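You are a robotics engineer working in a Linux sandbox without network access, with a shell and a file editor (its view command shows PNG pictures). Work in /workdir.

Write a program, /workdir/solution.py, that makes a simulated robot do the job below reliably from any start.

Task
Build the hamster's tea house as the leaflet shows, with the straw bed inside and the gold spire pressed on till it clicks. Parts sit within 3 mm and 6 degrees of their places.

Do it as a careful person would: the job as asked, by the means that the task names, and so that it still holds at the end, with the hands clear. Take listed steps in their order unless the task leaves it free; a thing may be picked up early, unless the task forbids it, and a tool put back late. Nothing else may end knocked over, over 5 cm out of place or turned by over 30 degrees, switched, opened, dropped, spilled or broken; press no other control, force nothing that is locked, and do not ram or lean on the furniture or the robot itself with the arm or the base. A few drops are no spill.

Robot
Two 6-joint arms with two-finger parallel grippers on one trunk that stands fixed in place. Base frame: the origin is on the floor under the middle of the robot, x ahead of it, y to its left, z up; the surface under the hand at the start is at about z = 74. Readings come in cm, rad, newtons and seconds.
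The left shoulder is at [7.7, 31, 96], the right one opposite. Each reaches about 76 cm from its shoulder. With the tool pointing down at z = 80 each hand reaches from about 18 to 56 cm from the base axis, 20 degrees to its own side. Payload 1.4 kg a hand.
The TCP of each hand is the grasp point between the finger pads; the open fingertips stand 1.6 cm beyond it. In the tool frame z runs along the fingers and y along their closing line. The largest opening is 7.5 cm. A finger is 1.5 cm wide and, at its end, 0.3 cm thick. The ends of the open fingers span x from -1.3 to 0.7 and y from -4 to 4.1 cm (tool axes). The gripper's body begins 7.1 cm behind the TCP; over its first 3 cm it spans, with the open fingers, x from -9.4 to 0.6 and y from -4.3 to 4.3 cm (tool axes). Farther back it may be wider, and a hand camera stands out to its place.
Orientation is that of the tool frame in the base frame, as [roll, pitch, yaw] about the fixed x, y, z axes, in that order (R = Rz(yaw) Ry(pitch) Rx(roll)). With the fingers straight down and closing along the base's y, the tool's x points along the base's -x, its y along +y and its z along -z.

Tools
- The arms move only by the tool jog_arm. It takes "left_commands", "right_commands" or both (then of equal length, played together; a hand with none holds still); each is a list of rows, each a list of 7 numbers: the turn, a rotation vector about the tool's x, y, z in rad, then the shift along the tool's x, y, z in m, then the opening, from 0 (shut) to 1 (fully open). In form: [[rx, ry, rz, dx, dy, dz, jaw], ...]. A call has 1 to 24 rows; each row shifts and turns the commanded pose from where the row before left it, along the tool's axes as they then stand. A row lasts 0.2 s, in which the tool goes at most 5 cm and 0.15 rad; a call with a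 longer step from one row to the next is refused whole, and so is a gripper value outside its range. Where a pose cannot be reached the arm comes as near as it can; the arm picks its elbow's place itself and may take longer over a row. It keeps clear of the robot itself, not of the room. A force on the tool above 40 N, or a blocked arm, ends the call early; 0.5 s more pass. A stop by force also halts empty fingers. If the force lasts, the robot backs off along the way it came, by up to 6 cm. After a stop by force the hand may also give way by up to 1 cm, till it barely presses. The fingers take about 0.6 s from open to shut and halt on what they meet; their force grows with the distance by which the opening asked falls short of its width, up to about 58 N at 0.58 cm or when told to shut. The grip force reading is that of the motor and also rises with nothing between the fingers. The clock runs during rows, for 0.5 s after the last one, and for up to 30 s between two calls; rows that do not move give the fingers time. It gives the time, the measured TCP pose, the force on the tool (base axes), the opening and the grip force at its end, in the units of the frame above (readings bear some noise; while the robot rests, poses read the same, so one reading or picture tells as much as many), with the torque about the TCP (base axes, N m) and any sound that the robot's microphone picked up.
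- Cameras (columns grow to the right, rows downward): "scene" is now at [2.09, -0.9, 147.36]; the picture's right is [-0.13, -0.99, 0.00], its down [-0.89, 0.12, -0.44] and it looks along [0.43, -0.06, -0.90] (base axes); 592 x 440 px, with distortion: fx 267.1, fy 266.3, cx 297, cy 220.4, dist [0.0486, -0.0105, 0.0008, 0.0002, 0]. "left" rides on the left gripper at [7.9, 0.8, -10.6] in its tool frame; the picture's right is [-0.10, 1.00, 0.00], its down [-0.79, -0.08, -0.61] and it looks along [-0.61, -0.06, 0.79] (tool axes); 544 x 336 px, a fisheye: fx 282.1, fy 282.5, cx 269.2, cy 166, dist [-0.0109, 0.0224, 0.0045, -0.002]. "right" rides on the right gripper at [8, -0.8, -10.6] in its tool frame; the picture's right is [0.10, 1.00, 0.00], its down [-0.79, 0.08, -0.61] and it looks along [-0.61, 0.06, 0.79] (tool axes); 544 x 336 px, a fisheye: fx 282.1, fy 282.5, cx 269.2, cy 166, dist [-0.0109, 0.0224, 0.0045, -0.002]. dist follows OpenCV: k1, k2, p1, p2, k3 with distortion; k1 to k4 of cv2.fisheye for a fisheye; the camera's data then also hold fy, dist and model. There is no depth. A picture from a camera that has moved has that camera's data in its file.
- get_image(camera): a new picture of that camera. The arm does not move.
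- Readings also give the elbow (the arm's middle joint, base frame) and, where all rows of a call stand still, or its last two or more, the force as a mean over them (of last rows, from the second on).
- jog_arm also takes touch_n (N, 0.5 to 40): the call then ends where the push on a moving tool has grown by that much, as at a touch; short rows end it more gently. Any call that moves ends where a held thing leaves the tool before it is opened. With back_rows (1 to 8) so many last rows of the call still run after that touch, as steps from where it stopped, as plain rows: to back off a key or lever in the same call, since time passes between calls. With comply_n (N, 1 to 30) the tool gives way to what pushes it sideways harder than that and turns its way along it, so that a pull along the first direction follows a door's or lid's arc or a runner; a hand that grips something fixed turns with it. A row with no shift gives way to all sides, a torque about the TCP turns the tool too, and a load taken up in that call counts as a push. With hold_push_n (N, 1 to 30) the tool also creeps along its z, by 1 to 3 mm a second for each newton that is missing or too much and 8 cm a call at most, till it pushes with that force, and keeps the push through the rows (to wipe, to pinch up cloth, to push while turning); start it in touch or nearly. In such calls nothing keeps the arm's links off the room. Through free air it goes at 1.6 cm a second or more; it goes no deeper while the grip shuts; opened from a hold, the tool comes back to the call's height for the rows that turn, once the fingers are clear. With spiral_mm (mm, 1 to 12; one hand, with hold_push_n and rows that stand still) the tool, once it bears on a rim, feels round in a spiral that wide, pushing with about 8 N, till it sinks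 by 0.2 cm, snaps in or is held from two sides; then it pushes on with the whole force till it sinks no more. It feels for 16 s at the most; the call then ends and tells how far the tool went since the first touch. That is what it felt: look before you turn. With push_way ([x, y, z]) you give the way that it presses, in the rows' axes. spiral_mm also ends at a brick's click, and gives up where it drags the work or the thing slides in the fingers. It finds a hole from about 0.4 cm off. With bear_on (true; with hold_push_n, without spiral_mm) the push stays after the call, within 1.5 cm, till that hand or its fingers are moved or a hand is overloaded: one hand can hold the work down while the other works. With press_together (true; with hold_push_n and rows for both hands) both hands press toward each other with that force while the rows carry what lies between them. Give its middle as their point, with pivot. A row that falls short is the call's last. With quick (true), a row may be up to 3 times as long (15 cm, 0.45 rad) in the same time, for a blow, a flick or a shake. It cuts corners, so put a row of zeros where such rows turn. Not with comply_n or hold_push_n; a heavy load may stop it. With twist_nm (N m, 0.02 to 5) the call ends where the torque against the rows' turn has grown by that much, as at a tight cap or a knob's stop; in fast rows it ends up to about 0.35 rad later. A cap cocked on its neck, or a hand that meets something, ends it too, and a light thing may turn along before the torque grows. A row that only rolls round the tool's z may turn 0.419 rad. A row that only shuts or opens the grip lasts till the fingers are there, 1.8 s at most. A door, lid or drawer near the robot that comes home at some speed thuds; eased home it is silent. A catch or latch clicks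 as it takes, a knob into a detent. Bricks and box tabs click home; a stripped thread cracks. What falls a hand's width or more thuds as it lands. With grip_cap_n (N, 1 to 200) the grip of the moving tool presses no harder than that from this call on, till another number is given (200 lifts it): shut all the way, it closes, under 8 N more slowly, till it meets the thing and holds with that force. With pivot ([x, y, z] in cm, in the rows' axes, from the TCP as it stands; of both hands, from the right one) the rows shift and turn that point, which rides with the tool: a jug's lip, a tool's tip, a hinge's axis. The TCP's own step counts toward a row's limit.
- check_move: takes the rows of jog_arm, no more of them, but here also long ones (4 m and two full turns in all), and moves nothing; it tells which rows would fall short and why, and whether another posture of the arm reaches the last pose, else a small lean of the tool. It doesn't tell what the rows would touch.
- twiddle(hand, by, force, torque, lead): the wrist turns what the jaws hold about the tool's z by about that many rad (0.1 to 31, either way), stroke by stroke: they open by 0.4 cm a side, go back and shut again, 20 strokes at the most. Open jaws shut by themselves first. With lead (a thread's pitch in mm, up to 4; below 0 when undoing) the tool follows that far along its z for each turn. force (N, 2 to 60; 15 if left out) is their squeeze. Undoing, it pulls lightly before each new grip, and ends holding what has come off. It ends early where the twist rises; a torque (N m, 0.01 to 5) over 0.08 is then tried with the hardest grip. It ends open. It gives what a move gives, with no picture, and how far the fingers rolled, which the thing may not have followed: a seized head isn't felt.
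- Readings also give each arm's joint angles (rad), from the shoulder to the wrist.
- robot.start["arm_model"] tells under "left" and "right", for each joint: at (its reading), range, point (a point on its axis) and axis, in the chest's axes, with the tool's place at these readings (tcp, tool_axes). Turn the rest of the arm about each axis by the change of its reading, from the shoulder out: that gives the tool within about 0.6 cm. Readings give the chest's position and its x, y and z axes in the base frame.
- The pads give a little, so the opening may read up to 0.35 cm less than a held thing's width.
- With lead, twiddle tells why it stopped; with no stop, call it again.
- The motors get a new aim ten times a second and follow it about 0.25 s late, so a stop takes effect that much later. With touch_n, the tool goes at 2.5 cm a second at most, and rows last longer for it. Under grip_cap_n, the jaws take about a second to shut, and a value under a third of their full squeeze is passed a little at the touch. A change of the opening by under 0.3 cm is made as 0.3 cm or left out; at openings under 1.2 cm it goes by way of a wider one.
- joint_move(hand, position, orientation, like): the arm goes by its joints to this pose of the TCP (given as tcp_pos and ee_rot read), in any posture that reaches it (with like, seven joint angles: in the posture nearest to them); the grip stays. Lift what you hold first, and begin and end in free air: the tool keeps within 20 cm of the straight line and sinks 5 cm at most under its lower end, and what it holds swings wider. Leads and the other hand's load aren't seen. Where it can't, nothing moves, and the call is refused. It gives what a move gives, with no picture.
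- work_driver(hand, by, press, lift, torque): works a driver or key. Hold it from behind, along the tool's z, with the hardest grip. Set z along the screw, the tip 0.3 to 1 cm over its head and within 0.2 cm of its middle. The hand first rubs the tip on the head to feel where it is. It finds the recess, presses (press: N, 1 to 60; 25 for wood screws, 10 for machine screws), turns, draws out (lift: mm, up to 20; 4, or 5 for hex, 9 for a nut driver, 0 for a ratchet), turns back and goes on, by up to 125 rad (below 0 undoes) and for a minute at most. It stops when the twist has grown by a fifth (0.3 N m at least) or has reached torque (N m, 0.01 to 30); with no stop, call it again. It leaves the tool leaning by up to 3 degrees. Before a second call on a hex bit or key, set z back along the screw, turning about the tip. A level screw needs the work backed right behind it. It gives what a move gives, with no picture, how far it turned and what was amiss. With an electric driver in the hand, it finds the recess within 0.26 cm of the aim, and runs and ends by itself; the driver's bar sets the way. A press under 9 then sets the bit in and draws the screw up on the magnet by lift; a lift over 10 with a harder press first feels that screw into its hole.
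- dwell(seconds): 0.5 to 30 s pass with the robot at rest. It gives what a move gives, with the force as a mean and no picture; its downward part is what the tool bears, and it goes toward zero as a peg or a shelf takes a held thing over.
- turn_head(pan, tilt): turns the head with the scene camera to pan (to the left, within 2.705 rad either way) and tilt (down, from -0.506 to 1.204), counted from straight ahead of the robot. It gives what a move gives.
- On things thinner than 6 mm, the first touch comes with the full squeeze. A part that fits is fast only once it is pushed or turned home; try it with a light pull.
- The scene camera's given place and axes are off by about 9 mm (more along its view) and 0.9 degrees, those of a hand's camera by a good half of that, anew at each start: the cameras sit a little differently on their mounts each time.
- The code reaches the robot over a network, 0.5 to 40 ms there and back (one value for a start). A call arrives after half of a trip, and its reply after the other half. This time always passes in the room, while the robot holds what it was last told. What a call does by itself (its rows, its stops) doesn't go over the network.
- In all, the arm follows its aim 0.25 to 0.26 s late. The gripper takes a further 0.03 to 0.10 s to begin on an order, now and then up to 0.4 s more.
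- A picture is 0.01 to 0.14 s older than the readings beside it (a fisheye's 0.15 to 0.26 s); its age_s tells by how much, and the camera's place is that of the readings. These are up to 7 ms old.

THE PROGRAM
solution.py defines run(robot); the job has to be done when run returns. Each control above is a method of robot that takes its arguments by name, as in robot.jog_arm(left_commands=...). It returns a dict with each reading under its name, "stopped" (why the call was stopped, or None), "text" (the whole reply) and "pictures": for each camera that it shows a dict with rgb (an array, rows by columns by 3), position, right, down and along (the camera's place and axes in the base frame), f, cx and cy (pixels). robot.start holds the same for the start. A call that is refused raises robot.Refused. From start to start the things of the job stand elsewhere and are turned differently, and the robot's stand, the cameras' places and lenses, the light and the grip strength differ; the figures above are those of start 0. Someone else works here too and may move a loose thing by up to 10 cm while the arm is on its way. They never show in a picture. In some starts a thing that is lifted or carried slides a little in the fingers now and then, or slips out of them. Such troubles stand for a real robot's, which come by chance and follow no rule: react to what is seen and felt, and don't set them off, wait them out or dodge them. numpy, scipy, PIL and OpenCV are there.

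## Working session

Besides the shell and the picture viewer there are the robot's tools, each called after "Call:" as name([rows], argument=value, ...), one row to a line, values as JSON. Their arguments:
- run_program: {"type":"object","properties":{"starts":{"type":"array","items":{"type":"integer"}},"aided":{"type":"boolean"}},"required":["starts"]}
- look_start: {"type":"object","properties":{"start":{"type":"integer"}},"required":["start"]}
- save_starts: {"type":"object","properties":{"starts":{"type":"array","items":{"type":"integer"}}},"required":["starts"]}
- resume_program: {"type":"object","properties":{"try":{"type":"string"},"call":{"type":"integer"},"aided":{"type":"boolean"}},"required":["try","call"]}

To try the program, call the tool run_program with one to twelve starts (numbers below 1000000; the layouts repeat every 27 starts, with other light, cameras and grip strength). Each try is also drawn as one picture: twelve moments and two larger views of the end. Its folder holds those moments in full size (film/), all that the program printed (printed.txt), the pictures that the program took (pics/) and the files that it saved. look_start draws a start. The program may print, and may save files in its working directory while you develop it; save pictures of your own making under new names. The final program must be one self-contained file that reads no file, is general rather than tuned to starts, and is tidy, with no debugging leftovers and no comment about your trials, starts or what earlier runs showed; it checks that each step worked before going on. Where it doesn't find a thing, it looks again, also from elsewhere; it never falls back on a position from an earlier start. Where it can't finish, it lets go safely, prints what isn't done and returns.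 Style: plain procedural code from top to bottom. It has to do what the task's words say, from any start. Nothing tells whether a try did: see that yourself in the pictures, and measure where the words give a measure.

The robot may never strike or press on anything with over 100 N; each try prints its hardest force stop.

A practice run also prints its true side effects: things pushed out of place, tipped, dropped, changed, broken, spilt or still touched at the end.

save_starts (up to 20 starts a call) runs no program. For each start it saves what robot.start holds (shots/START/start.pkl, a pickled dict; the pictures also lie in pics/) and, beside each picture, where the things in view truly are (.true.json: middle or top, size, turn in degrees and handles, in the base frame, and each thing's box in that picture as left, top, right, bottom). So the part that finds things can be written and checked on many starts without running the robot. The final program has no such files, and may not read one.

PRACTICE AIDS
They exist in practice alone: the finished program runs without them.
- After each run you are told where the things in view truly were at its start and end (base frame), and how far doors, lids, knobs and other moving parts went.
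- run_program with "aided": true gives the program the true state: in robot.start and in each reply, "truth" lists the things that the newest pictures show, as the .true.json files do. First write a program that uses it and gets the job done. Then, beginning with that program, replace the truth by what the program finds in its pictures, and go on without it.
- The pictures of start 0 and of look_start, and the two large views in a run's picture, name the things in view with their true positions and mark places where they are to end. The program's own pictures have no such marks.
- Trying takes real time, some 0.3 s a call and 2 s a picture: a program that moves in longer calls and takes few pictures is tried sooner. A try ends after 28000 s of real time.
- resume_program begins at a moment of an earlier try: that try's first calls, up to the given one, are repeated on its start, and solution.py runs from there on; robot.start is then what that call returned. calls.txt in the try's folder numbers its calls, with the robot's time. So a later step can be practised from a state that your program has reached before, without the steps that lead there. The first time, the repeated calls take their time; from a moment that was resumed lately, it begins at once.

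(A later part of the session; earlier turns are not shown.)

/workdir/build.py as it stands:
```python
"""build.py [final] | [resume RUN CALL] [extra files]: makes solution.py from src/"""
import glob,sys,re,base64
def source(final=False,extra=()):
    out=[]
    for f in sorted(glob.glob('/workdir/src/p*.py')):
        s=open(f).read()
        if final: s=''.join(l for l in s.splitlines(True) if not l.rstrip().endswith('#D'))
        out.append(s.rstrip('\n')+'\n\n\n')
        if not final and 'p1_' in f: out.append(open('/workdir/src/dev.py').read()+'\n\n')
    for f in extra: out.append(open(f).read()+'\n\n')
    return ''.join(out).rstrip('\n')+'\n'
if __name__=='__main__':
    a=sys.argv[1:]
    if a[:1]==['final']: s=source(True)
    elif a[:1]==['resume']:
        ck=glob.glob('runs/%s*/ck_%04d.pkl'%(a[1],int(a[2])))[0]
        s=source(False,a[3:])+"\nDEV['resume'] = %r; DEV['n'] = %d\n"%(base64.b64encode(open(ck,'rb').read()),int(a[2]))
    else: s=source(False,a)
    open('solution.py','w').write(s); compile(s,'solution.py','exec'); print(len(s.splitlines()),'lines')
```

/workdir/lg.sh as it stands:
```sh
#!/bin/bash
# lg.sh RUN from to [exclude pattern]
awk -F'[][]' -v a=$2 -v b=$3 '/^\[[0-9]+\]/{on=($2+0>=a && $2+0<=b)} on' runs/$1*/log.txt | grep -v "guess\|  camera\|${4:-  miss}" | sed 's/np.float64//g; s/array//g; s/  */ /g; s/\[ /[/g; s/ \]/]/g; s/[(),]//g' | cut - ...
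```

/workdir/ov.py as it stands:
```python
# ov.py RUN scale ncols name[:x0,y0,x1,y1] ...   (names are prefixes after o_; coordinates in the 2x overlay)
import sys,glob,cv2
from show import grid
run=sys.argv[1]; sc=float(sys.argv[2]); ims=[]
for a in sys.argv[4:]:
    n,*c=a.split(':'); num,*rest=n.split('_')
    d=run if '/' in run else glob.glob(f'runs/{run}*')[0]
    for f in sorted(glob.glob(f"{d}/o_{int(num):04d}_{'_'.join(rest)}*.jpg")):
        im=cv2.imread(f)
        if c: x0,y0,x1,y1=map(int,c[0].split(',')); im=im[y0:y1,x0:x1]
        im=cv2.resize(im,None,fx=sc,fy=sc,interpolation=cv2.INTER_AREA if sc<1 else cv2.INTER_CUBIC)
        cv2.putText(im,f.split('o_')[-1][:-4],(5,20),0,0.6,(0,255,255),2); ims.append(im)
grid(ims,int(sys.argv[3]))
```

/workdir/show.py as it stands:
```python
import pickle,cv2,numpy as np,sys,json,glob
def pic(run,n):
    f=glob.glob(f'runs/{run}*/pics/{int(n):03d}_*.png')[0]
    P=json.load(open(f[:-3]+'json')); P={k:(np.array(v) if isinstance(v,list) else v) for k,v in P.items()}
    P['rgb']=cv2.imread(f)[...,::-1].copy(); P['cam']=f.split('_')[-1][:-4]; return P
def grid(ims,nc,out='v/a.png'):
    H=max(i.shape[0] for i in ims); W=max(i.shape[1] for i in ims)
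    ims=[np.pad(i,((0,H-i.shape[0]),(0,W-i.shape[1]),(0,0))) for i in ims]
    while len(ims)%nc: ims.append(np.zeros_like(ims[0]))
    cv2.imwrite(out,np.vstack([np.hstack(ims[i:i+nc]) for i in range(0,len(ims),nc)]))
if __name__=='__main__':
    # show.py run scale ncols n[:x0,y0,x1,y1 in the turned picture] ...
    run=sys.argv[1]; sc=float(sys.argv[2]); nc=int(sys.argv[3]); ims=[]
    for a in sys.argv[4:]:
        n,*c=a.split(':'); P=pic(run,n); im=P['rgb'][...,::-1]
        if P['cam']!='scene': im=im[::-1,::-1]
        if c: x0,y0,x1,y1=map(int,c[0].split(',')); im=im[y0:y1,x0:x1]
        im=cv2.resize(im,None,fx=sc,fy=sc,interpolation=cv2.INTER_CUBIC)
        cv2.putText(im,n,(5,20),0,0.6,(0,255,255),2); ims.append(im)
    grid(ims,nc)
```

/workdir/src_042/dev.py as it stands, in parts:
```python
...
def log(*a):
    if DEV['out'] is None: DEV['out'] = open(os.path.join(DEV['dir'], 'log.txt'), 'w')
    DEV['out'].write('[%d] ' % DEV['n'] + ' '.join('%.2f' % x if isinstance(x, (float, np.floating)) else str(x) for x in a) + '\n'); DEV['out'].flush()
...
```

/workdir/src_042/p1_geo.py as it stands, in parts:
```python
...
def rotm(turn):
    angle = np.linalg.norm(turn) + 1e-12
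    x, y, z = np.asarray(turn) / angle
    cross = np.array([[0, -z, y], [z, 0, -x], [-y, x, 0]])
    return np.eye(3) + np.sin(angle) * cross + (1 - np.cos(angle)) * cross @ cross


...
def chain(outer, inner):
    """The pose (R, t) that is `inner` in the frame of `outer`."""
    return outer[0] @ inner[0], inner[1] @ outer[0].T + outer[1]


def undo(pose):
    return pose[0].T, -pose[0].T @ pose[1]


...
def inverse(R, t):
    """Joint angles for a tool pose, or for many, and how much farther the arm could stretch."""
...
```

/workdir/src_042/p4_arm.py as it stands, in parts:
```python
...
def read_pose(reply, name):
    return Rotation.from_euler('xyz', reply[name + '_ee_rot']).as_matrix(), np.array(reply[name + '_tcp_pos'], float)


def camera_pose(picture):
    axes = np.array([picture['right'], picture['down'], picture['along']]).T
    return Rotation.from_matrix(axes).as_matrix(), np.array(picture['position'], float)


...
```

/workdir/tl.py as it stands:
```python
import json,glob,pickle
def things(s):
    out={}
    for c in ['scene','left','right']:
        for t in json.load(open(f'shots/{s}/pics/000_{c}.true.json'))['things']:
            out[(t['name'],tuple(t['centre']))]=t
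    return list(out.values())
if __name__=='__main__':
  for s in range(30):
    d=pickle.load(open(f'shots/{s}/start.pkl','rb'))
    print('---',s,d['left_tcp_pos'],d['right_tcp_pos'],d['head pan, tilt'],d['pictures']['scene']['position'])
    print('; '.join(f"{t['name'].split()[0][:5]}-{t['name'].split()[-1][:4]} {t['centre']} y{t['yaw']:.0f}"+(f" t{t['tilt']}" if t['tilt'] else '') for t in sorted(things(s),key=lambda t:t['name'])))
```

```bash
cd /workdir && cat > osc.py <<'E'
import pickle,glob,numpy as np,collections
rows=[]
for f in sorted(glob.glob('runs/0[2-4]*/rec.pkl')):
    if int(f[5:8])<24: continue
    rec=pickle.load(open(f,'rb')); last=None
    for i,(n,name,kw,r) in enumerate(rec):
        if not isinstance(r,dict) or 't' not in r: continue
        if last is not None and name=='jog_arm':
            for h in ('left','right'):
                c=kw.get(h+'_commands')
                nxt=rec[i+1][1] if i+1<len(rec) else ''
                isrest = c is not None and len(c)==3 and nxt=='get_image'
                idle = c is None
                if isrest or idle:
                    q=np.array(r[h+'_joint angles']); d=np.linalg.norm(np.array(r[h+'_tcp_pos'])-last[h+'_tcp_pos'])
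                    rows.append((f[5:-8],n,h,isrest,q[3],q[1],d))
        last=r
pickle.dump(rows,open('osc.pkl','wb'))
e=np.array([r[4] for r in rows]); d=np.array([r[6] for r in rows]); k=np.array([r[3] for r in rows])
for a,b in zip([0,.55,.6,.65,.7,.75,.8,.9,1,1.2,1.5,2],[.55,.6,.65,.7,.75,.8,.9,1,1.2,1.5,2,3]):
    for kk in (True,False):
        m=(e>=a)&(e<b)&(k==kk)
        if m.any(): print('elbow %.2f-%.2f'%(a,b),'rest' if kk else 'idle',m.sum(),'med %.3f p90 %.3f max %.2f  >0.15: %.3f'%(np.median(d[m]),np.percentile(d[m],90),d[m].max(),(d[m]>.15).mean()))
c=collections.defaultdict(list)
for r in rows:
    if r[3] and r[6]>0.2: c[r[0],r[2]].append((r[1],round(r[4],2),round(r[5],2),round(r[6],2)))
for k,v in c.items(): print(k,v[:8],len(v))
E
python3 osc.py
```

```text
elbow 0.00-0.55 rest 54 med 0.118 p90 1.260 max 1.50  >0.15: 0.481
elbow 0.00-0.55 idle 30 med 0.000 p90 0.010 max 0.36  >0.15: 0.033
elbow 0.55-0.60 rest 61 med 0.044 p90 0.325 max 1.49  >0.15: 0.246
elbow 0.55-0.60 idle 65 med 0.010 p90 0.032 max 0.24  >0.15: 0.015
elbow 0.60-0.65 rest 133 med 0.037 p90 0.152 max 1.02  >0.15: 0.105
elbow 0.60-0.65 idle 119 med 0.010 p90 0.022 max 0.10  >0.15: 0.000
elbow 0.65-0.70 rest 216 med 0.037 p90 0.116 max 0.82  >0.15: 0.060
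elbow 0.65-0.70 idle 94 med 0.010 p90 0.022 max 0.08  >0.15: 0.000
elbow 0.70-0.75 rest 327 med 0.030 p90 0.124 max 0.84  >0.15: 0.073
elbow 0.70-0.75 idle 273 med 0.000 p90 0.017 max 0.21  >0.15: 0.004
elbow 0.75-0.80 rest 474 med 0.030 p90 0.098 max 0.58  >0.15: 0.049
elbow 0.75-0.80 idle 519 med 0.000 p90 0.014 max 0.20  >0.15: 0.002
elbow 0.80-0.90 rest 1367 med 0.024 p90 0.089 max 0.49  >0.15: 0.031
elbow 0.80-0.90 idle 904 med 0.000 p90 0.014 max 0.13  >0.15: 0.000
elbow 0.90-1.00 rest 1518 med 0.028 p90 0.093 max 0.67  >0.15: 0.034
elbow 0.90-1.00 idle 1073 med 0.000 p90 0.014 max 0.30  >0.15: 0.001
elbow 1.00-1.20 rest 2401 med 0.022 p90 0.083 max 0.39  >0.15: 0.013
elbow 1.00-1.20 idle 2698 med 0.000 p90 0.010 max 0.23  >0.15: 0.000
elbow 1.20-1.50 rest 2528 med 0.020 p90 0.077 max 0.32  >0.15: 0.019
elbow 1.20-1.50 idle 4648 med 0.000 p90 0.010 max 0.12  >0.15: 0.000
elbow 1.50-2.00 rest 2963 med 0.014 p90 0.057 max 0.18  >0.15: 0.003
elbow 1.50-2.00 idle 45775 med 0.000 p90 0.010 max 0.21  >0.15: 0.000
elbow 2.00-3.00 rest 1373 med 0.010 p90 0.046 max 2.16  >0.15: 0.002
elbow 2.00-3.00 idle 26147 med 0.000 p90 0.010 max 0.07  >0.15: 0.000
('027_start87', 'right') [(186, np.float64(0.71), np.float64(1.09), np.float64(0.28))] 1
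('028_start114', 'left') [(300, np.float64(0.5), np.float64(1.25), np.float64(1.17)), (1066, np.float64(0.77), np.float64(1.12), np.float64(0.23)), (1088, np.float64(0.92), np.float64(0.79), np.float64(0.29))] 3
('028_start118', 'right') [(1060, np.float64(0.86), np.float64(0.88), np.float64(0.24))] 1
('028_start58', 'right') [(666, np.float64(0.78), np.float64(1.07), np.float64(0.34))] 1
('028_start62', 'left') [(646, np.float64(0.94), np.float64(0.79), np.float64(0.24))] 1
('028_start65', 'left') [(519, np.float64(0.94), np.float64(0.83), np.float64(0.47)), (587, np.float64(0.6), np.float64(1.07), np.float64(0.32)), (599, np.float64(0.64), np.float64(1.04), np.float64(0.38)), (614, np.float64(0.7), np.float64(1.03), np.float64(0.2)), (631, np.float64(0.65), np.float64(1.04), np.float64(0.52))] 5
('028_start75', 'left') [(1201, np.float64(0.5), np.float64(0.92), np.float64(0.28))] 1
('028_start78', 'right') [(89, np.float64(0.8), np.float64(1.18), np.float64(0.41))] 1
('028_start78', 'left') [(678, np.float64(0.84), np.float64(0.94), np.float64(0.22))] 1
('028_start83', 'left') [(260, np.float64(0.74), np.float64(1.1), np.float64(0.25))] 1
('028_start83', 'right') [(1187, np.float64(0.55), np.float64(1.09), np.float64(0.28))] 1
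('028_start90', 'left') [(193, np.float64(1.4), np.float64(0.76), np.float64(0.22)), (340, np.float64(0.8), np.float64(1.03), np.float64(0.35)), (381, np.float64(0.88), np.float64(1.02), np.float64(0.21)), (458, np.float64(1.23), np.float64(0.86), np.float64(0.22))] 4
('028_start90', 'right') [(1339, np.float64(0.44), np.float64(1.01), np.float64(1.41)), (1354, np.float64(0.47), np.float64(1.04), np.float64(0.26)), (1369, np.float64(0.43), np.float64(1.0), np.float64(1.5)), (1384, np.float64(0.45), np.float64(1.01), np.float64(1.15)), (1399, np.float64(0.41), np.float64(1.02), np.float64(1.3)), (1404, np.float64(0.46), np.float64(1.04), np.float64(0.28)), (1422, np.float64(0.45), np.float64(1.06), np.float64(0.27)), (1437, np.float64(0.45), np.float64(1.01), np.float64(1.34))] 14
('028_start94', 'left') [(178, np.float64(0.86), np.float64(1.02), np.float64(0.36)), (543, np.float64(1.22), np.float64(0.79), np.float64(0.21))] 2
('028_start94', 'right') [(901, np.float64(0.74), np.float64(1.0), np.float64(0.29)), (934, np.float64(0.48), np.float64(1.12), np.float64(0.72))] 2
('029_start14', 'right') [(868, np.float64(0.77), np.float64(1.04), np.float64(0.33))] 1
('029_start15', 'left') [(707, np.float64(0.74), np.float64(0.95), np.float64(0.2))] 1
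('029_start20', 'right') [(1292, np.float64(0.58), np.float64(0.87), np.float64(0.29))] 1
('029_start25', 'right') [(640, np.float64(0.9), np.float64(1.06), np.float64(0.3))] 1
('029_start62', 'left') [(93, np.float64(0.98), np.float64(1.03), np.float64(0.28)), (119, np.float64(0.91), np.float64(1.0), np.float64(0.26)), (516, np.float64(0.84), np.float64(0.85), np.float64(0.4)), (520, np.float64(0.85), np.float64(0.83), np.float64(0.24))] 4
('029_start90', 'left') [(250, np.float64(0.63), np.float64(1.07), np.float64(0.21)), (386, np.float64(0.82), np.float64(1.05), np.float64(0.46)), (629, np.float64(1.13), np.float64(0.86), np.float64(0.25))] 3
('029_start90', 'right') [(866, np.float64(0.89), np.float64(0.85), np.float64(0.2))] 1
('030_start16', 'left') [(128, np.float64(0.87), np.float64(0.99), np.float64(0.21))] 1
('030_start54', 'left') [(496, np.float64(1.22), np.float64(0.8), np.float64(0.24))] 1
('030_start58', 'right') [(792, np.float64(0.82), np.float64(0.96), np.float64(0.22))] 1
('030_start62', 'left') [(225, np.float64(0.96), np.float64(0.91), np.float64(0.23))] 1
('030_start78', 'right') [(427, np.float64(0.85), np.float64(1.03), np.float64(0.2))] 1
('030_start78', 'left') [(635, np.float64(0.94), np.float64(0.88), np.float64(0.21))] 1
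('030_start87', 'left') [(236, np.float64(0.58), np.float64(1.16), np.float64(0.85)), (298, np.float64(0.75), np.float64(1.06), np.float64(0.38)), (345, np.float64(0.89), np.float64(0.96), np.float64(0.21))] 3
('031_start105', 'left') [(508, np.float64(0.74), np.float64(0.92), np.float64(0.23)), (518, np.float64(0.86), np.float64(0.88), np.float64(0.46))] 2
('031_start141', 'left') [(169, np.float64(0.51), np.float64(1.22), np.float64(1.4))] 1
('031_start20', 'right') [(752, np.float64(0.7), np.float64(0.94), np.float64(0.23))] 1
('031_start26', 'left') [(406, np.float64(1.1), np.float64(0.88), np.float64(0.22))] 1
('031_start58', 'left') [(249, np.float64(0.94), np.float64(0.97), np.float64(0.25))] 1
('032_start110', 'left') [(398, np.float64(1.04), np.float64(0.92), np.float64(0.21))] 1
('032_start111', 'left') [(1622, np.float64(0.64), np.float64(0.84), np.float64(0.28))] 1
('032_start113', 'left') [(96, np.float64(1.23), np.float64(0.81), np.float64(0.32)), (122, np.float64(0.93), np.float64(0.98), np.float64(0.43))] 2
('032_start117', 'left') [(401, np.float64(1.12), np.float64(0.82), np.float64(0.22)), (589, np.float64(0.83), np.float64(0.88), np.float64(0.33)), (610, np.float64(1.06), np.float64(0.9), np.float64(0.35)), (644, np.float64(0.66), np.float64(1.0), np.float64(0.21)), (726, np.float64(0.78), np.float64(0.99), np.float64(0.58))] 5
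('032_start117', 'right') [(976, np.float64(0.78), np.float64(0.79), np.float64(0.28))] 1
('032_start119', 'left') [(536, np.float64(0.61), np.float64(1.08), np.float64(0.22))] 1
('032_start121', 'right') [(822, np.float64(0.79), np.float64(1.0), np.float64(0.22))] 1
('032_start126', 'right') [(147, np.float64(0.97), np.float64(1.0), np.float64(0.25))] 1
('032_start129', 'left') [(451, np.float64(0.96), np.float64(0.86), np.float64(0.33)), (588, np.float64(0.66), np.float64(1.18), np.float64(0.43))] 2
('033_start110', 'left') [(695, np.float64(0.59), np.float64(1.18), np.float64(0.27))] 1
('033_start116', 'left') [(57, np.float64(0.95), np.float64(1.05), np.float64(0.24))] 1
('033_start128', 'right') [(612, np.float64(0.81), np.float64(0.9), np.float64(0.23))] 1
('033_start133', 'right') [(737, np.float64(0.62), np.float64(1.02), np.float64(0.68))] 1
('033_start134', 'left') [(164, np.float64(0.67), np.float64(1.11), np.float64(0.38)), (714, np.float64(0.64), np.float64(1.2), np.float64(0.25))] 2
('033_start134', 'right') [(746, np.float64(0.7), np.float64(1.16), np.float64(0.25)), (752, np.float64(0.7), np.float64(1.17), np.float64(0.35)), (784, np.float64(0.65), np.float64(1.16), np.float64(0.28))] 3
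('033_start137', 'left') [(712, np.float64(0.73), np.float64(1.14), np.float64(0.84)), (1105, np.float64(1.02), np.float64(0.76), np.float64(0.39)), (1208, np.float64(0.9), np.float64(0.78), np.float64(0.39))] 3
('033_start137', 'right') [(812, np.float64(0.74), np.float64(1.15), np.float64(0.53)), (877, np.float64(0.59), np.float64(1.24), np.float64(0.29)), (883, np.float64(0.62), np.float64(1.16), np.float64(0.36))] 3
('033_start138', 'left') [(391, np.float64(0.84), np.float64(0.85), np.float64(0.23)), (463, np.float64(0.87), np.float64(0.84), np.float64(0.23))] 2
('033_start138', 'right') [(881, np.float64(0.55), np.float64(0.93), np.float64(0.98))] 1
('033_start140', 'left') [(86, np.float64(1.02), np.float64(0.99), np.float64(0.22))] 1
('033_start144', 'left') [(277, np.float64(0.86), np.float64(1.04), np.float64(0.42)), (305, np.float64(0.75), np.float64(1.03), np.float64(0.38))] 2
('033_start156', 'left') [(698, np.float64(0.63), np.float64(1.2), np.float64(0.35))] 1
('033_start156', 'right') [(802, np.float64(0.66), np.float64(1.14), np.float64(0.4))] 1
('035_start273', 'left') [(536, np.float64(0.73), np.float64(0.99), np.float64(0.25))] 1
('035_start273', 'right') [(805, np.float64(0.54), np.float64(1.03), np.float64(0.32)), (852, np.float64(0.58), np.float64(0.88), np.float64(0.75))] 2
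('035_start276', 'left') [(316, np.float64(0.92), np.float64(0.93), np.float64(0.33)), (365, np.float64(0.92), np.float64(0.93), np.float64(0.2))] 2
('035_start279', 'left') [(233, np.float64(0.59), np.float64(1.14), np.float64(1.49)), (272, np.float64(0.7), np.float64(1.09), np.float64(0.47)), (631, np.float64(0.75), np.float64(0.96), np.float64(0.21)), (652, np.float64(0.66), np.float64(0.99), np.float64(0.82)), (693, np.float64(0.74), np.float64(0.98), np.float64(0.25))] 5
('038_start276', 'left') [(159, np.float64(2.69), np.float64(0.03), np.float64(2.16)), (213, np.float64(2.65), np.float64(0.07), np.float64(1.69))] 2
('042_start297', 'right') [(374, np.float64(0.95), np.float64(1.04), np.float64(0.67))] 1
('042_start299', 'left') [(75, np.float64(0.82), np.float64(1.14), np.float64(0.28)), (162, np.float64(0.68), np.float64(1.12), np.float64(0.25)), (772, np.float64(0.58), np.float64(1.18), np.float64(0.21))] 3
('042_start299', 'right') [(848, np.float64(0.72), np.float64(1.14), np.float64(0.76)), (958, np.float64(0.58), np.float64(1.1), np.float64(0.21)), (971, np.float64(0.7), np.float64(1.06), np.float64(0.37)), (983, np.float64(0.71), np.float64(1.04), np.float64(0.32))] 4
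('042_start300', 'right') [(117, np.float64(0.86), np.float64(1.04), np.float64(0.49))] 1
('042_start303', 'left') [(427, np.float64(0.96), np.float64(0.92), np.float64(0.23))] 1
('042_start306', 'left') [(370, np.float64(1.13), np.float64(0.87), np.float64(0.24)), (671, np.float64(0.53), np.float64(1.03), np.float64(1.16)), (701, np.float64(0.56), np.float64(1.05), np.float64(1.19)), (732, np.float64(0.72), np.float64(1.01), np.float64(0.58)), (747, np.float64(0.67), np.float64(1.02), np.float64(0.24)), (751, np.float64(0.64), np.float64(1.02), np.float64(1.02)), (759, np.float64(0.52), np.float64(1.06), np.float64(1.37)), (774, np.float64(0.58), np.float64(1.09), np.float64(1.14))] 9
('042_start317', 'right') [(1022, np.float64(0.65), np.float64(0.84), np.float64(0.5))] 1
('042_start318', 'left') [(816, np.float64(0.68), np.float64(1.18), np.float64(0.38)), (1705, np.float64(1.04), np.float64(1.04), np.float64(0.25))] 2
('042_start322', 'right') [(556, np.float64(0.84), np.float64(1.09), np.float64(0.21))] 1
('042_start323', 'left') [(211, np.float64(0.79), np.float64(1.1), np.float64(0.54))] 1
('042_start323', 'right') [(820, np.float64(0.75), np.float64(1.1), np.float64(0.21))] 1
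```

```bash
cd /workdir && cat > o306.py <<'E'
exec(open('off.py').read())
rec=pickle.load(open('runs/042_start306/rec.pkl','rb'))
np.set_printoptions(precision=3,suppress=True,linewidth=220)
st=rec[0][3]; mount=chain(undo(read_pose(st,'left')),camera_pose(st['pictures']['left']))
for n,name,kw,r in rec:
    if 626<=n<=795 and isinstance(r,dict):
        if name=='get_image' and kw['camera']=='left':
            R,t=chain(camera_pose(r['pictures']['left']),undo(mount)); print(n,'   pic',t,'prev',prev, 'keys',[k for k in r if k not in('pictures','text')][:3])
        if 't' in r: prev=np.array(r['left_tcp_pos'])
print([r for n,_,_,r in rec if n==671][0]['text'])
for n in (631,632,633,670,671): print(n,np.array([kw for m,_,kw,r in rec if m==n][0]['left_commands']).round(4)*[1,1,1,100,100,100,1])
E
python3 o306.py
```

```text
629    pic [52.404 -6.263 94.267] prev [52.41 -6.38 94.28] keys ['stopped', 'taken']
642    pic [52.693 -6.289 93.243] prev [52.71 -6.39 93.26] keys ['stopped', 'taken']
657    pic [52.981 -6.364 92.938] prev [52.99 -6.47 92.94] keys ['stopped', 'taken']
672    pic [53.543 -6.669 95.667] prev [53.54 -6.78 95.69] keys ['stopped', 'taken']
687    pic [52.968 -6.491 92.967] prev [52.96 -6.6  92.98] keys ['stopped', 'taken']
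702    pic [53.02  -6.485 93.647] prev [53.03 -6.59 93.66] keys ['stopped', 'taken']
717    pic [53.243 -6.29  94.609] prev [53.26 -6.39 94.62] keys ['stopped', 'taken']
733    pic [52.821 -6.259 91.568] prev [52.83 -6.36 91.56] keys ['stopped', 'taken']
748    pic [52.731 -6.152 92.044] prev [52.75 -6.25 92.07] keys ['stopped', 'taken']
752    pic [53.173 -6.356 93.366] prev [53.16 -6.48 93.35] keys ['stopped', 'taken']
760    pic [53.208 -6.484 93.829] prev [53.24 -6.61 93.85] keys ['stopped', 'taken']
775    pic [53.165 -6.835 91.21 ] prev [53.19 -6.92 91.22] keys ['stopped', 'taken']
790    pic [53.001 -6.558 93.373] prev [53.02 -6.67 93.4 ] keys ['stopped', 'taken']
794    pic [53.141 -6.219 95.514] prev [53.14 -6.34 95.51] keys ['stopped', 'taken']
t: 905.3
left_tcp_pos: [53.54, -6.78, 95.69]
left_ee_rot: [2.948, 0.86, 1.398]
left_contact_force: [-8.9, 4.5, -2.8]
left_mean force: [-8.57, 4.32, -2.31]
left_wrist_torque: [-0.02, -0.04, 0.01]
left_finger_gap: 0.31
left_grip_force: 32.3
left_joint angles: [0.529, 1.031, 0.0, 0.531, 0.977, 0.89, -0.906]
left_elbow: [27.29, 17.59, 109.49]
right_tcp_pos: [35.01, -8.31, 97.13]
right_ee_rot: [3.098, 0.733, 3.136]
right_contact_force: [-0.7, -1.0, -0.3]
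right_mean force: [0.09, 0.08, -0.19]
right_wrist_torque: [-0.03, 0.0, -0.01]
right_finger_gap: 7.48
right_grip_force: 0.1
right_joint angles: [0.782, -0.049, 0.0, 2.012, 0.583, 2.03, 0.628]
right_elbow: [6.5, -29.5, 122.39]
left joints allow a turn about the tool's z of: [1.047, -0.175]
chest position: [-0.01, -0.0, 96.02]
chest axes: [[1.0, 0.0, 0.0], [0.0, 1.0, 0.0], [0.0, 0.0, 1.0]]
head pan, tilt: [-0.002, 1.051]
631 [[-0.005  0.035 -0.067  2.58   0.26   2.3    0.   ]
 [ 0.007 -0.035  0.067 -2.49  -0.52  -2.33   0.   ]]
632 [[ 0.002  0.01  -0.068  2.27   0.35   2.51   0.   ]
 [-0.006 -0.004  0.055 -1.9   -0.36  -2.24   0.   ]]
633 [[-0.059 -0.049  0.012 -2.69   0.77  -1.95   0.   ]
 [ 0.039  0.031 -0.019  2.08  -0.7    1.33   0.   ]
 [ 0.039  0.031 -0.019  2.04  -0.62   1.42   0.   ]]
670 [[ 0.026  0.013 -0.024  0.69  -0.56   0.32   0.   ]
 [-0.048 -0.038  0.05  -2.08   0.95  -1.3    0.   ]]
671 [[-0.004 -0.005  0.006 -0.52   0.32  -0.37   0.   ]
 [ 0.     0.     0.     0.     0.     0.     0.   ]
 [ 0.     0.     0.     0.     0.     0.     0.   ]]
```

```bash
cd /workdir && cat > taps.py <<'E'
exec(open('off.py').read())
import re
out=[]
for d in sorted(glob.glob('runs/0[2-4]*')):
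    if int(d[5:8])<28 or not os.path.exists(d+'/rec.pkl'): continue
    rec={n:(name,kw,r) for n,name,kw,r in pickle.load(open(d+'/rec.pkl','rb'))}
    steps_={}; lowers=set()
    for l in open(d+'/log.txt'):
        m=re.match(r'\[(\d+)\]\s+miss \[(.*?)\] step \[(.*?)\] push',l)
        if m: steps_[int(m[1])]=np.array(m[3].split(),float)
        m=re.match(r'\[(\d+)\]\s+lower ',l)
        if m: lowers.add(int(m[1]))
    for n,st in steps_.items():
        if n in lowers or n+1 not in rec or rec[n+1][0]!='jog_arm' or not st.any() or np.abs(st).max()>=30: continue
        kw,r=rec[n+1][1:]
        if not isinstance(r,dict): continue
        h='left' if 'left_commands' in kw else 'right'; rows=np.array(kw[h+'_commands'])
        k=n
        while 't' not in rec[k][2]: k-=1
        foot=np.array([6,30*(1 if h=='left' else -1),96.])
        R,t=read_pose(rec[k][2],h); q0=inverse(R,t-foot)[0]
        R1,t1=read_pose(r,h); q1=inverse(R1,t1-foot)[0]
        if len(rows)>4: continue
        best=np.zeros(6)
        for row in rows[:0:-1]:
            R=R@rotm(-row[:3]); t=t-R@row[3:6]*100
            p=inverse(R,t-foot)[0]-q0
            if np.abs(p).sum()>np.abs(best).sum(): best=p
        out.append((d[5:],n,h,q0,st,best*1e3,(q1-q0)*1e3,len(rows),t1[2]-read_pose(rec[k][2],h)[1][2]))
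pickle.dump(out,open('taps.pkl','wb')); print(len(out))
E
python3 taps.py; cat > taps2.py <<'E'
import pickle,numpy as np
T=pickle.load(open('taps.pkl','rb'))
q=np.array([t[3] for t in T]); st=np.array([t[4] for t in T]); p=np.array([t[5] for t in T]); dq=np.array([t[6] for t in T]); nr=np.array([t[7] for t in T])
want=np.abs(st)*14/np.maximum(np.abs(st).max(1),14)[:,None]*np.sign(st)
for a,b in zip([0,.6,.7,.8,.9,1,1.2,1.5,2],[.6,.7,.8,.9,1,1.2,1.5,2,3]):
    m=(q[:,2]>=a)&(q[:,2]<b); s=m&(st[:,1]!=0); ne=m&(st[:,2]==0)
    print('elbow %.1f-%.1f n %d  elbow uncmd>10: %.2f | shoulder pulse med %.0f, err rms %.1f, wrong way>3: %.2f, over>10: %.2f | rows>2: %.2f'%(a,b,m.sum(),(np.abs(dq[ne,2])>10).mean(),np.median(np.abs(p[s,1])),(dq[s,1]-want[s,1]).std(),(dq[s,1]*np.sign(st[s,1])<-3).mean(),((dq[s,1]-want[s,1])*np.sign(st[s,1])>10).mean(),(nr[m]>2).mean()))
for lo,hi in((0,.75),(.75,1),(1,3)):
  for sg in (1,-1):
    print('elbow',lo,hi,'shoulder sign',sg)
    for a,b in zip([0,35,42,50,58,66,75],[35,42,50,58,66,75,200]):
        s=(q[:,2]>=lo)&(q[:,2]<hi)&(st[:,1]*sg>0)&(np.abs(p[:,1])>=a)&(np.abs(p[:,1])<b)
        if s.sum()>3: print('   pulse %d-%d n %d want %.1f got %s elbow %s'%(a,b,s.sum(),np.abs(want[s,1]).mean(),np.percentile(sg*dq[s,1],[10,50,90]).round(),np.percentile(sg*dq[s&(st[:,2]==0),2],[10,50,90]).round()))
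E
python3 taps2.py
```

```text
16811
elbow 0.0-0.6 n 131  elbow uncmd>10: 0.56 | shoulder pulse med 60, err rms 12.5, wrong way>3: 0.17, over>10: 0.18 | rows>2: 0.08
elbow 0.6-0.7 n 660  elbow uncmd>10: 0.33 | shoulder pulse med 63, err rms 8.7, wrong way>3: 0.05, over>10: 0.13 | rows>2: 0.08
elbow 0.7-0.8 n 1360  elbow uncmd>10: 0.16 | shoulder pulse med 63, err rms 7.4, wrong way>3: 0.03, over>10: 0.09 | rows>2: 0.07
elbow 0.8-0.9 n 2093  elbow uncmd>10: 0.09 | shoulder pulse med 59, err rms 6.2, wrong way>3: 0.01, over>10: 0.04 | rows>2: 0.02
elbow 0.9-1.0 n 2083  elbow uncmd>10: 0.05 | shoulder pulse med 59, err rms 5.8, wrong way>3: 0.01, over>10: 0.04 | rows>2: 0.02
elbow 1.0-1.2 n 2554  elbow uncmd>10: 0.02 | shoulder pulse med 58, err rms 5.2, wrong way>3: 0.00, over>10: 0.02 | rows>2: 0.01
elbow 1.2-1.5 n 2307  elbow uncmd>10: 0.00 | shoulder pulse med 57, err rms 5.4, wrong way>3: 0.00, over>10: 0.06 | rows>2: 0.00
elbow 1.5-2.0 n 3522  elbow uncmd>10: 0.00 | shoulder pulse med 54, err rms 6.7, wrong way>3: 0.00, over>10: 0.13 | rows>2: 0.00
elbow 2.0-3.0 n 2101  elbow uncmd>10: 0.00 | shoulder pulse med 55, err rms 8.4, wrong way>3: 0.00, over>10: 0.25 | rows>2: 0.00
elbow 0 0.75 shoulder sign 1
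   pulse 0-35 n 20 want 5.5 got [-8.  8. 21.] elbow [-27.  -3.   9.]
   pulse 35-42 n 23 want 5.6 got [-4.  2. 12.] elbow [-7.  5. 18.]
   pulse 42-50 n 104 want 5.6 got [-2.  3. 16.] elbow [-13.   1.  17.]
   pulse 50-58 n 135 want 6.9 got [-1.  4. 15.] elbow [-11.   2.  12.]
   pulse 58-66 n 125 want 9.4 got [-0.  6. 20.] elbow [-11.   0.  13.]
   pulse 66-75 n 65 want 10.6 got [-1.  9. 22.] elbow [-8.  1. 10.]
   pulse 75-200 n 14 want 10.1 got [-1.  2. 36.] elbow [-9.  1. 13.]
elbow 0 0.75 shoulder sign -1
   pulse 35-42 n 8 want 5.8 got [-14.  -1.   7.] elbow [-17.   2.  14.]
   pulse 42-50 n 12 want 6.3 got [-2.  2. 16.] elbow [-32.  -1.  17.]
   pulse 50-58 n 50 want 5.0 got [-5.  1. 15.] elbow [-30.  -3.  14.]
   pulse 58-66 n 132 want 5.2 got [-3.  2. 11.] elbow [-28.  -2.  11.]
   pulse 66-75 n 179 want 6.4 got [-1.  5. 16.] elbow [-23.  -5.   8.]
   pulse 75-200 n 135 want 9.8 got [ 3. 16. 32.] elbow [-28.  -6.   7.]
elbow 0.75 1 shoulder sign 1
   pulse 0-35 n 21 want 3.4 got [-3. -1.  2.] elbow [-3.  2.  7.]
   pulse 35-42 n 82 want 4.4 got [-3.  1.  4.] elbow [-4.  1.  5.]
   pulse 42-50 n 377 want 5.4 got [-1.  1.  7.] elbow [-5.  1.  6.]
   pulse 50-58 n 501 want 6.9 got [-1.  3. 11.] elbow [-4.  0.  7.]
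   pulse 58-66 n 382 want 9.0 got [-0.  6. 16.] elbow [-5.  0.  7.]
   pulse 66-75 n 190 want 10.9 got [ 0. 12. 20.] elbow [-5.  0.  6.]
   pulse 75-200 n 24 want 7.5 got [-0.  3. 26.] elbow [-4. -0.  4.]
elbow 0.75 1 shoulder sign -1
   pulse 0-35 n 4 want 3.2 got [-3. -0.  0.] elbow [-1.  1.  5.]
   pulse 35-42 n 49 want 3.5 got [-2.  0.  1.] elbow [-5. -0.  4.]
   pulse 42-50 n 121 want 4.7 got [-2. -0.  2.] elbow [-4.  0.  4.]
   pulse 50-58 n 279 want 5.1 got [-2.  0.  3.] elbow [-7. -1.  4.]
   pulse 58-66 n 498 want 5.5 got [-1.  1.  7.] elbow [-11.  -1.   4.]
   pulse 66-75 n 525 want 6.5 got [-0.  4. 12.] elbow [-13.  -1.   4.]
   pulse 75-200 n 230 want 8.0 got [ 2. 12. 25.] elbow [-12.  -2.   5.]
elbow 1 3 shoulder sign 1
   pulse 0-35 n 78 want 5.0 got [-1.  1.  6.] elbow [-1.  0.  1.]
   pulse 35-42 n 413 want 5.1 got [-0.  2.  9.] elbow [-2.  0.  2.]
   pulse 42-50 n 1281 want 5.8 got [-0.  3. 13.] elbow [-2.  0.  2.]
   pulse 50-58 n 1615 want 7.9 got [ 0.  7. 19.] elbow [-2.  0.  2.]
   pulse 58-66 n 1033 want 10.2 got [ 1. 13. 24.] elbow [-2. -0.  2.]
   pulse 66-75 n 408 want 11.2 got [ 1. 16. 25.] elbow [-3. -0.  2.]
   pulse 75-200 n 49 want 7.9 got [ 0.  4. 28.] elbow [-4. -0.  1.]
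elbow 1 3 shoulder sign -1
   pulse 0-35 n 11 want 3.4 got [-1. -0.  1.] elbow [-1.  0.  2.]
   pulse 35-42 n 126 want 3.8 got [-1.  0.  6.] elbow [-2. -0.  1.]
   pulse 42-50 n 305 want 4.9 got [-1.  1.  8.] elbow [-2. -0.  2.]
   pulse 50-58 n 451 want 5.4 got [-1.  2. 14.] elbow [-2. -0.  2.]
   pulse 58-66 n 630 want 5.8 got [-0.  4. 17.] elbow [-3.  0.  2.]
   pulse 66-75 n 565 want 7.1 got [ 2. 11. 22.] elbow [-3. -0.  2.]
   pulse 75-200 n 388 want 8.9 got [ 7. 19. 27.] elbow [-3. -0.  2.]
```

```bash
cd /workdir && python3 ov.py 042_start306 1.1 3 608:280,200,840,672 630:280,200,840,672 1004:280,200,840,672;  ./lg.sh 042_start306 80 608 'miss \|widen\|follow\|lower \|line up\|look\|  part\|part ' 170
```

```text
[80] placed 0.62 [0.1 0.07 -0. 0.05 -0.49 0.12]
[80] ===== step 1 post robot t 129.20 real 191.06 cpu 23.26
[80] plan left 4.01 open 4.00 lean 30.00 t [11.78 18. 6.44] r [0. 150. 0.] to t [-2.7 5.4 1.2] r [0. 0. 0.] 1.0 0.0
[98] gap 1.73 force 31.30
[102] watch t [-7.75 -13.58 10.85] r [-80.7 105.2 40.2]
[132] lowered 0.01 [-0.04 -0.01 -0.01 -0.64 -0.6 0.02]
[138] placed 0.70 [-0.05 -0. 0. 0.13 0.09 0.69]
[138] plan right -0.38 open 4.00 lean 15.09 t [-2.67 5.41 6.64] r [1. 164.9 -0.3] to t [5.7 -5.4 1.2] r [0. 0. 0.] 1.0 0
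[154] gap 1.73 force 30.90
[157] watch t [0.61 13.05 19.79] r [92.5 120.5 -27.]
[184] lowered -0.02 [-0.06 0.01 0.02 0.4 -0.13 -0.06]
[190] placed 0.67 [-0.01 0.02 -0. 0.44 0.14 0.2]
[190] ===== step 2 post robot t 274.10 real 488.23 cpu 36.90
[190] plan left 1.66 open 4.00 lean 30.00 t [11.78 23.8 6.44] r [0. 150. 0.] to t [-2.7 -5.4 1.2] r [-0. -0. -90.] 1.0 0
[213] gap 1.73 force 30.40
[217] watch t [-23.07 -5.66 20.48] r [0. 147. 0.]
[223] TROUBLE the seat is out of reach with this grip
[228] watch t [6.03 1.27 16.46] r [-86.5 112.8 34.1]
[250] lowered 0.03 [0.04 -0. -0.03 -0.14 0.08 -0.]
[256] placed 0.59 [0.04 -0.01 -0.02 0.01 0.47 0.03]
[256] plan left 2.03 open 4.00 lean 37.97 t [11.69 23.81 6.46] r [0. 142. -0.] to t [-2.7 -5.4 1.2] r [-0. -0. -90.] 1.0 0
[269] gap 1.73 force 32.30
[273] watch t [-23.07 -5.66 20.48] r [0. 147. 0.]
[305] lowered 0.01 [0.02 0.02 -0.01 0.46 0.33 0.24]
[311] placed 0.62 [-0.02 0.02 0.01 -0.02 0.03 0.14]
[311] ===== step 3 post robot t 436.30 real 702.00 cpu 53.61
[311] plan left 0.71 open 4.00 lean 30.00 t [11.78 29.6 6.44] r [0. 150. 0.] to t [5.7 5.4 1.2] r [0. 0. 0.] 1.0 0
[324] gap 1.73 force 30.80
[327] watch t [0.65 -13.58 10.85] r [-80.7 105.2 40.2]
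[357] lowered -0.01 [-0.01 -0.01 0.01 0.14 -0.27 0.11]
[363] placed 0.67 [-0.02 -0.03 0.01 0.08 0.33 0.07]
[363] ===== step 4 post robot t 502.80 real 792.68 cpu 62.02
[363] plan left -0.19 open 4.00 lean 22.50 t [11.78 35.4 6.45] r [0. 157.5 0.] to t [-2.7 5.4 1.2] r [0. 0. 0.] 1.0 0
[376] gap 1.73 force 31.00
[379] watch t [-7.75 -13.58 10.85] r [-80.7 105.2 40.2]
[404] lowered 0.04 [-0.02 -0.02 -0.04 -0.33 -0.39 0.12]
[410] placed 0.67 [-0.02 -0.03 -0.03 0.15 0.23 0.44]
[410] ===== step 5 wall robot t 562.00 real 872.55 cpu 70.01
[410] plan right 1.62 open 2.56 lean 22.50 t [-8.2 21.39 6.52] r [-114.9 114.9 22.9] to t [1.5 -5.4 3.2] r [-0. -0. -90.] 5.2 2
[424] gap 0.34 force 34.20
[427] watch t [-3.53 12.14 17.82] r [81. 105.5 -40.]
[460] lowered -0.00 [0.19 -0.15 0. 0.13 -1.21 -0.46]
[466] stuck at 2.00 0.45 1.96
[466] stuck at 1.60 0.49 1.55
[466] stuck at 1.20 0.59 1.21
[466] stuck at 0.80 0.66 0.79
[466] stuck at 0.40 0.67 0.42
[466] placed 0.62 [0. -0.02 -0.01 0.32 0.07 -0.58]
[466] ===== step 6 wall robot t 639.30 real 1015.26 cpu 79.80
[466] plan left 2.16 open 2.56 lean 30.00 t [-8.2 33.67 6.5] r [110.4 110.4 -29.6] to t [1.5 5.4 3.2] r [0. 0. 90.] 5.2 2
[485] gap 0.34 force 33.50
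[489] watch t [-3.55 -13.58 18.05] r [-80.7 105.2 40.2]
[528] lowered -0.16 [-0.04 -0.12 0.16 -0.92 -1.05 -0.26]
[534] stuck at 2.00 0.53 1.96
[534] stuck at 1.60 0.59 1.55
[534] stuck at 1.20 0.67 1.17
[534] stuck at 0.80 0.69 0.79
[534] stuck at 0.40 0.72 0.38
[534] placed 0.82 [0.01 -0. -0. 0.12 0.09 0.5]
[534] ===== step 7 wall robot t 730.60 real 1226.48 cpu 96.21
[534] plan left 2.41 open 2.56 lean 30.00 t [-0.8 23.25 6.5] r [110.4 110.4 -29.6] to t [-2.7 0. 3.2] r [0. 0. 0.] 5.2 2
[550] gap 0.34 force 34.00
[554] watch t [-23.07 -0.26 27.68] r [0. 147. 0.]
[602] lowered -0.27 [0.01 -0.12 0.27 -1.07 -0.68 0.15]
[608] stuck at 2.00 0.70 1.97
[608] stuck at 1.60 0.85 1.54
[608] stuck at 1.20 0.86 1.15
[608] stuck at 0.80 0.90 0.82
[608] stuck at 0.40 0.87 0.40
[608] placed 0.90 [0.01 -0. -0.02 0.12 -0.01 0.43]
[608] ===== step 8 wall robot t 820.90 real 1444.98 cpu 107.85
[608] plan left 5.82 open 2.56 lean 45.00 t [5.2 33.4 6.45] r [100.8 100.8 -41.8] to t [5.7 0. 3.2] r [0. 0. 0.] 5.2 2
```

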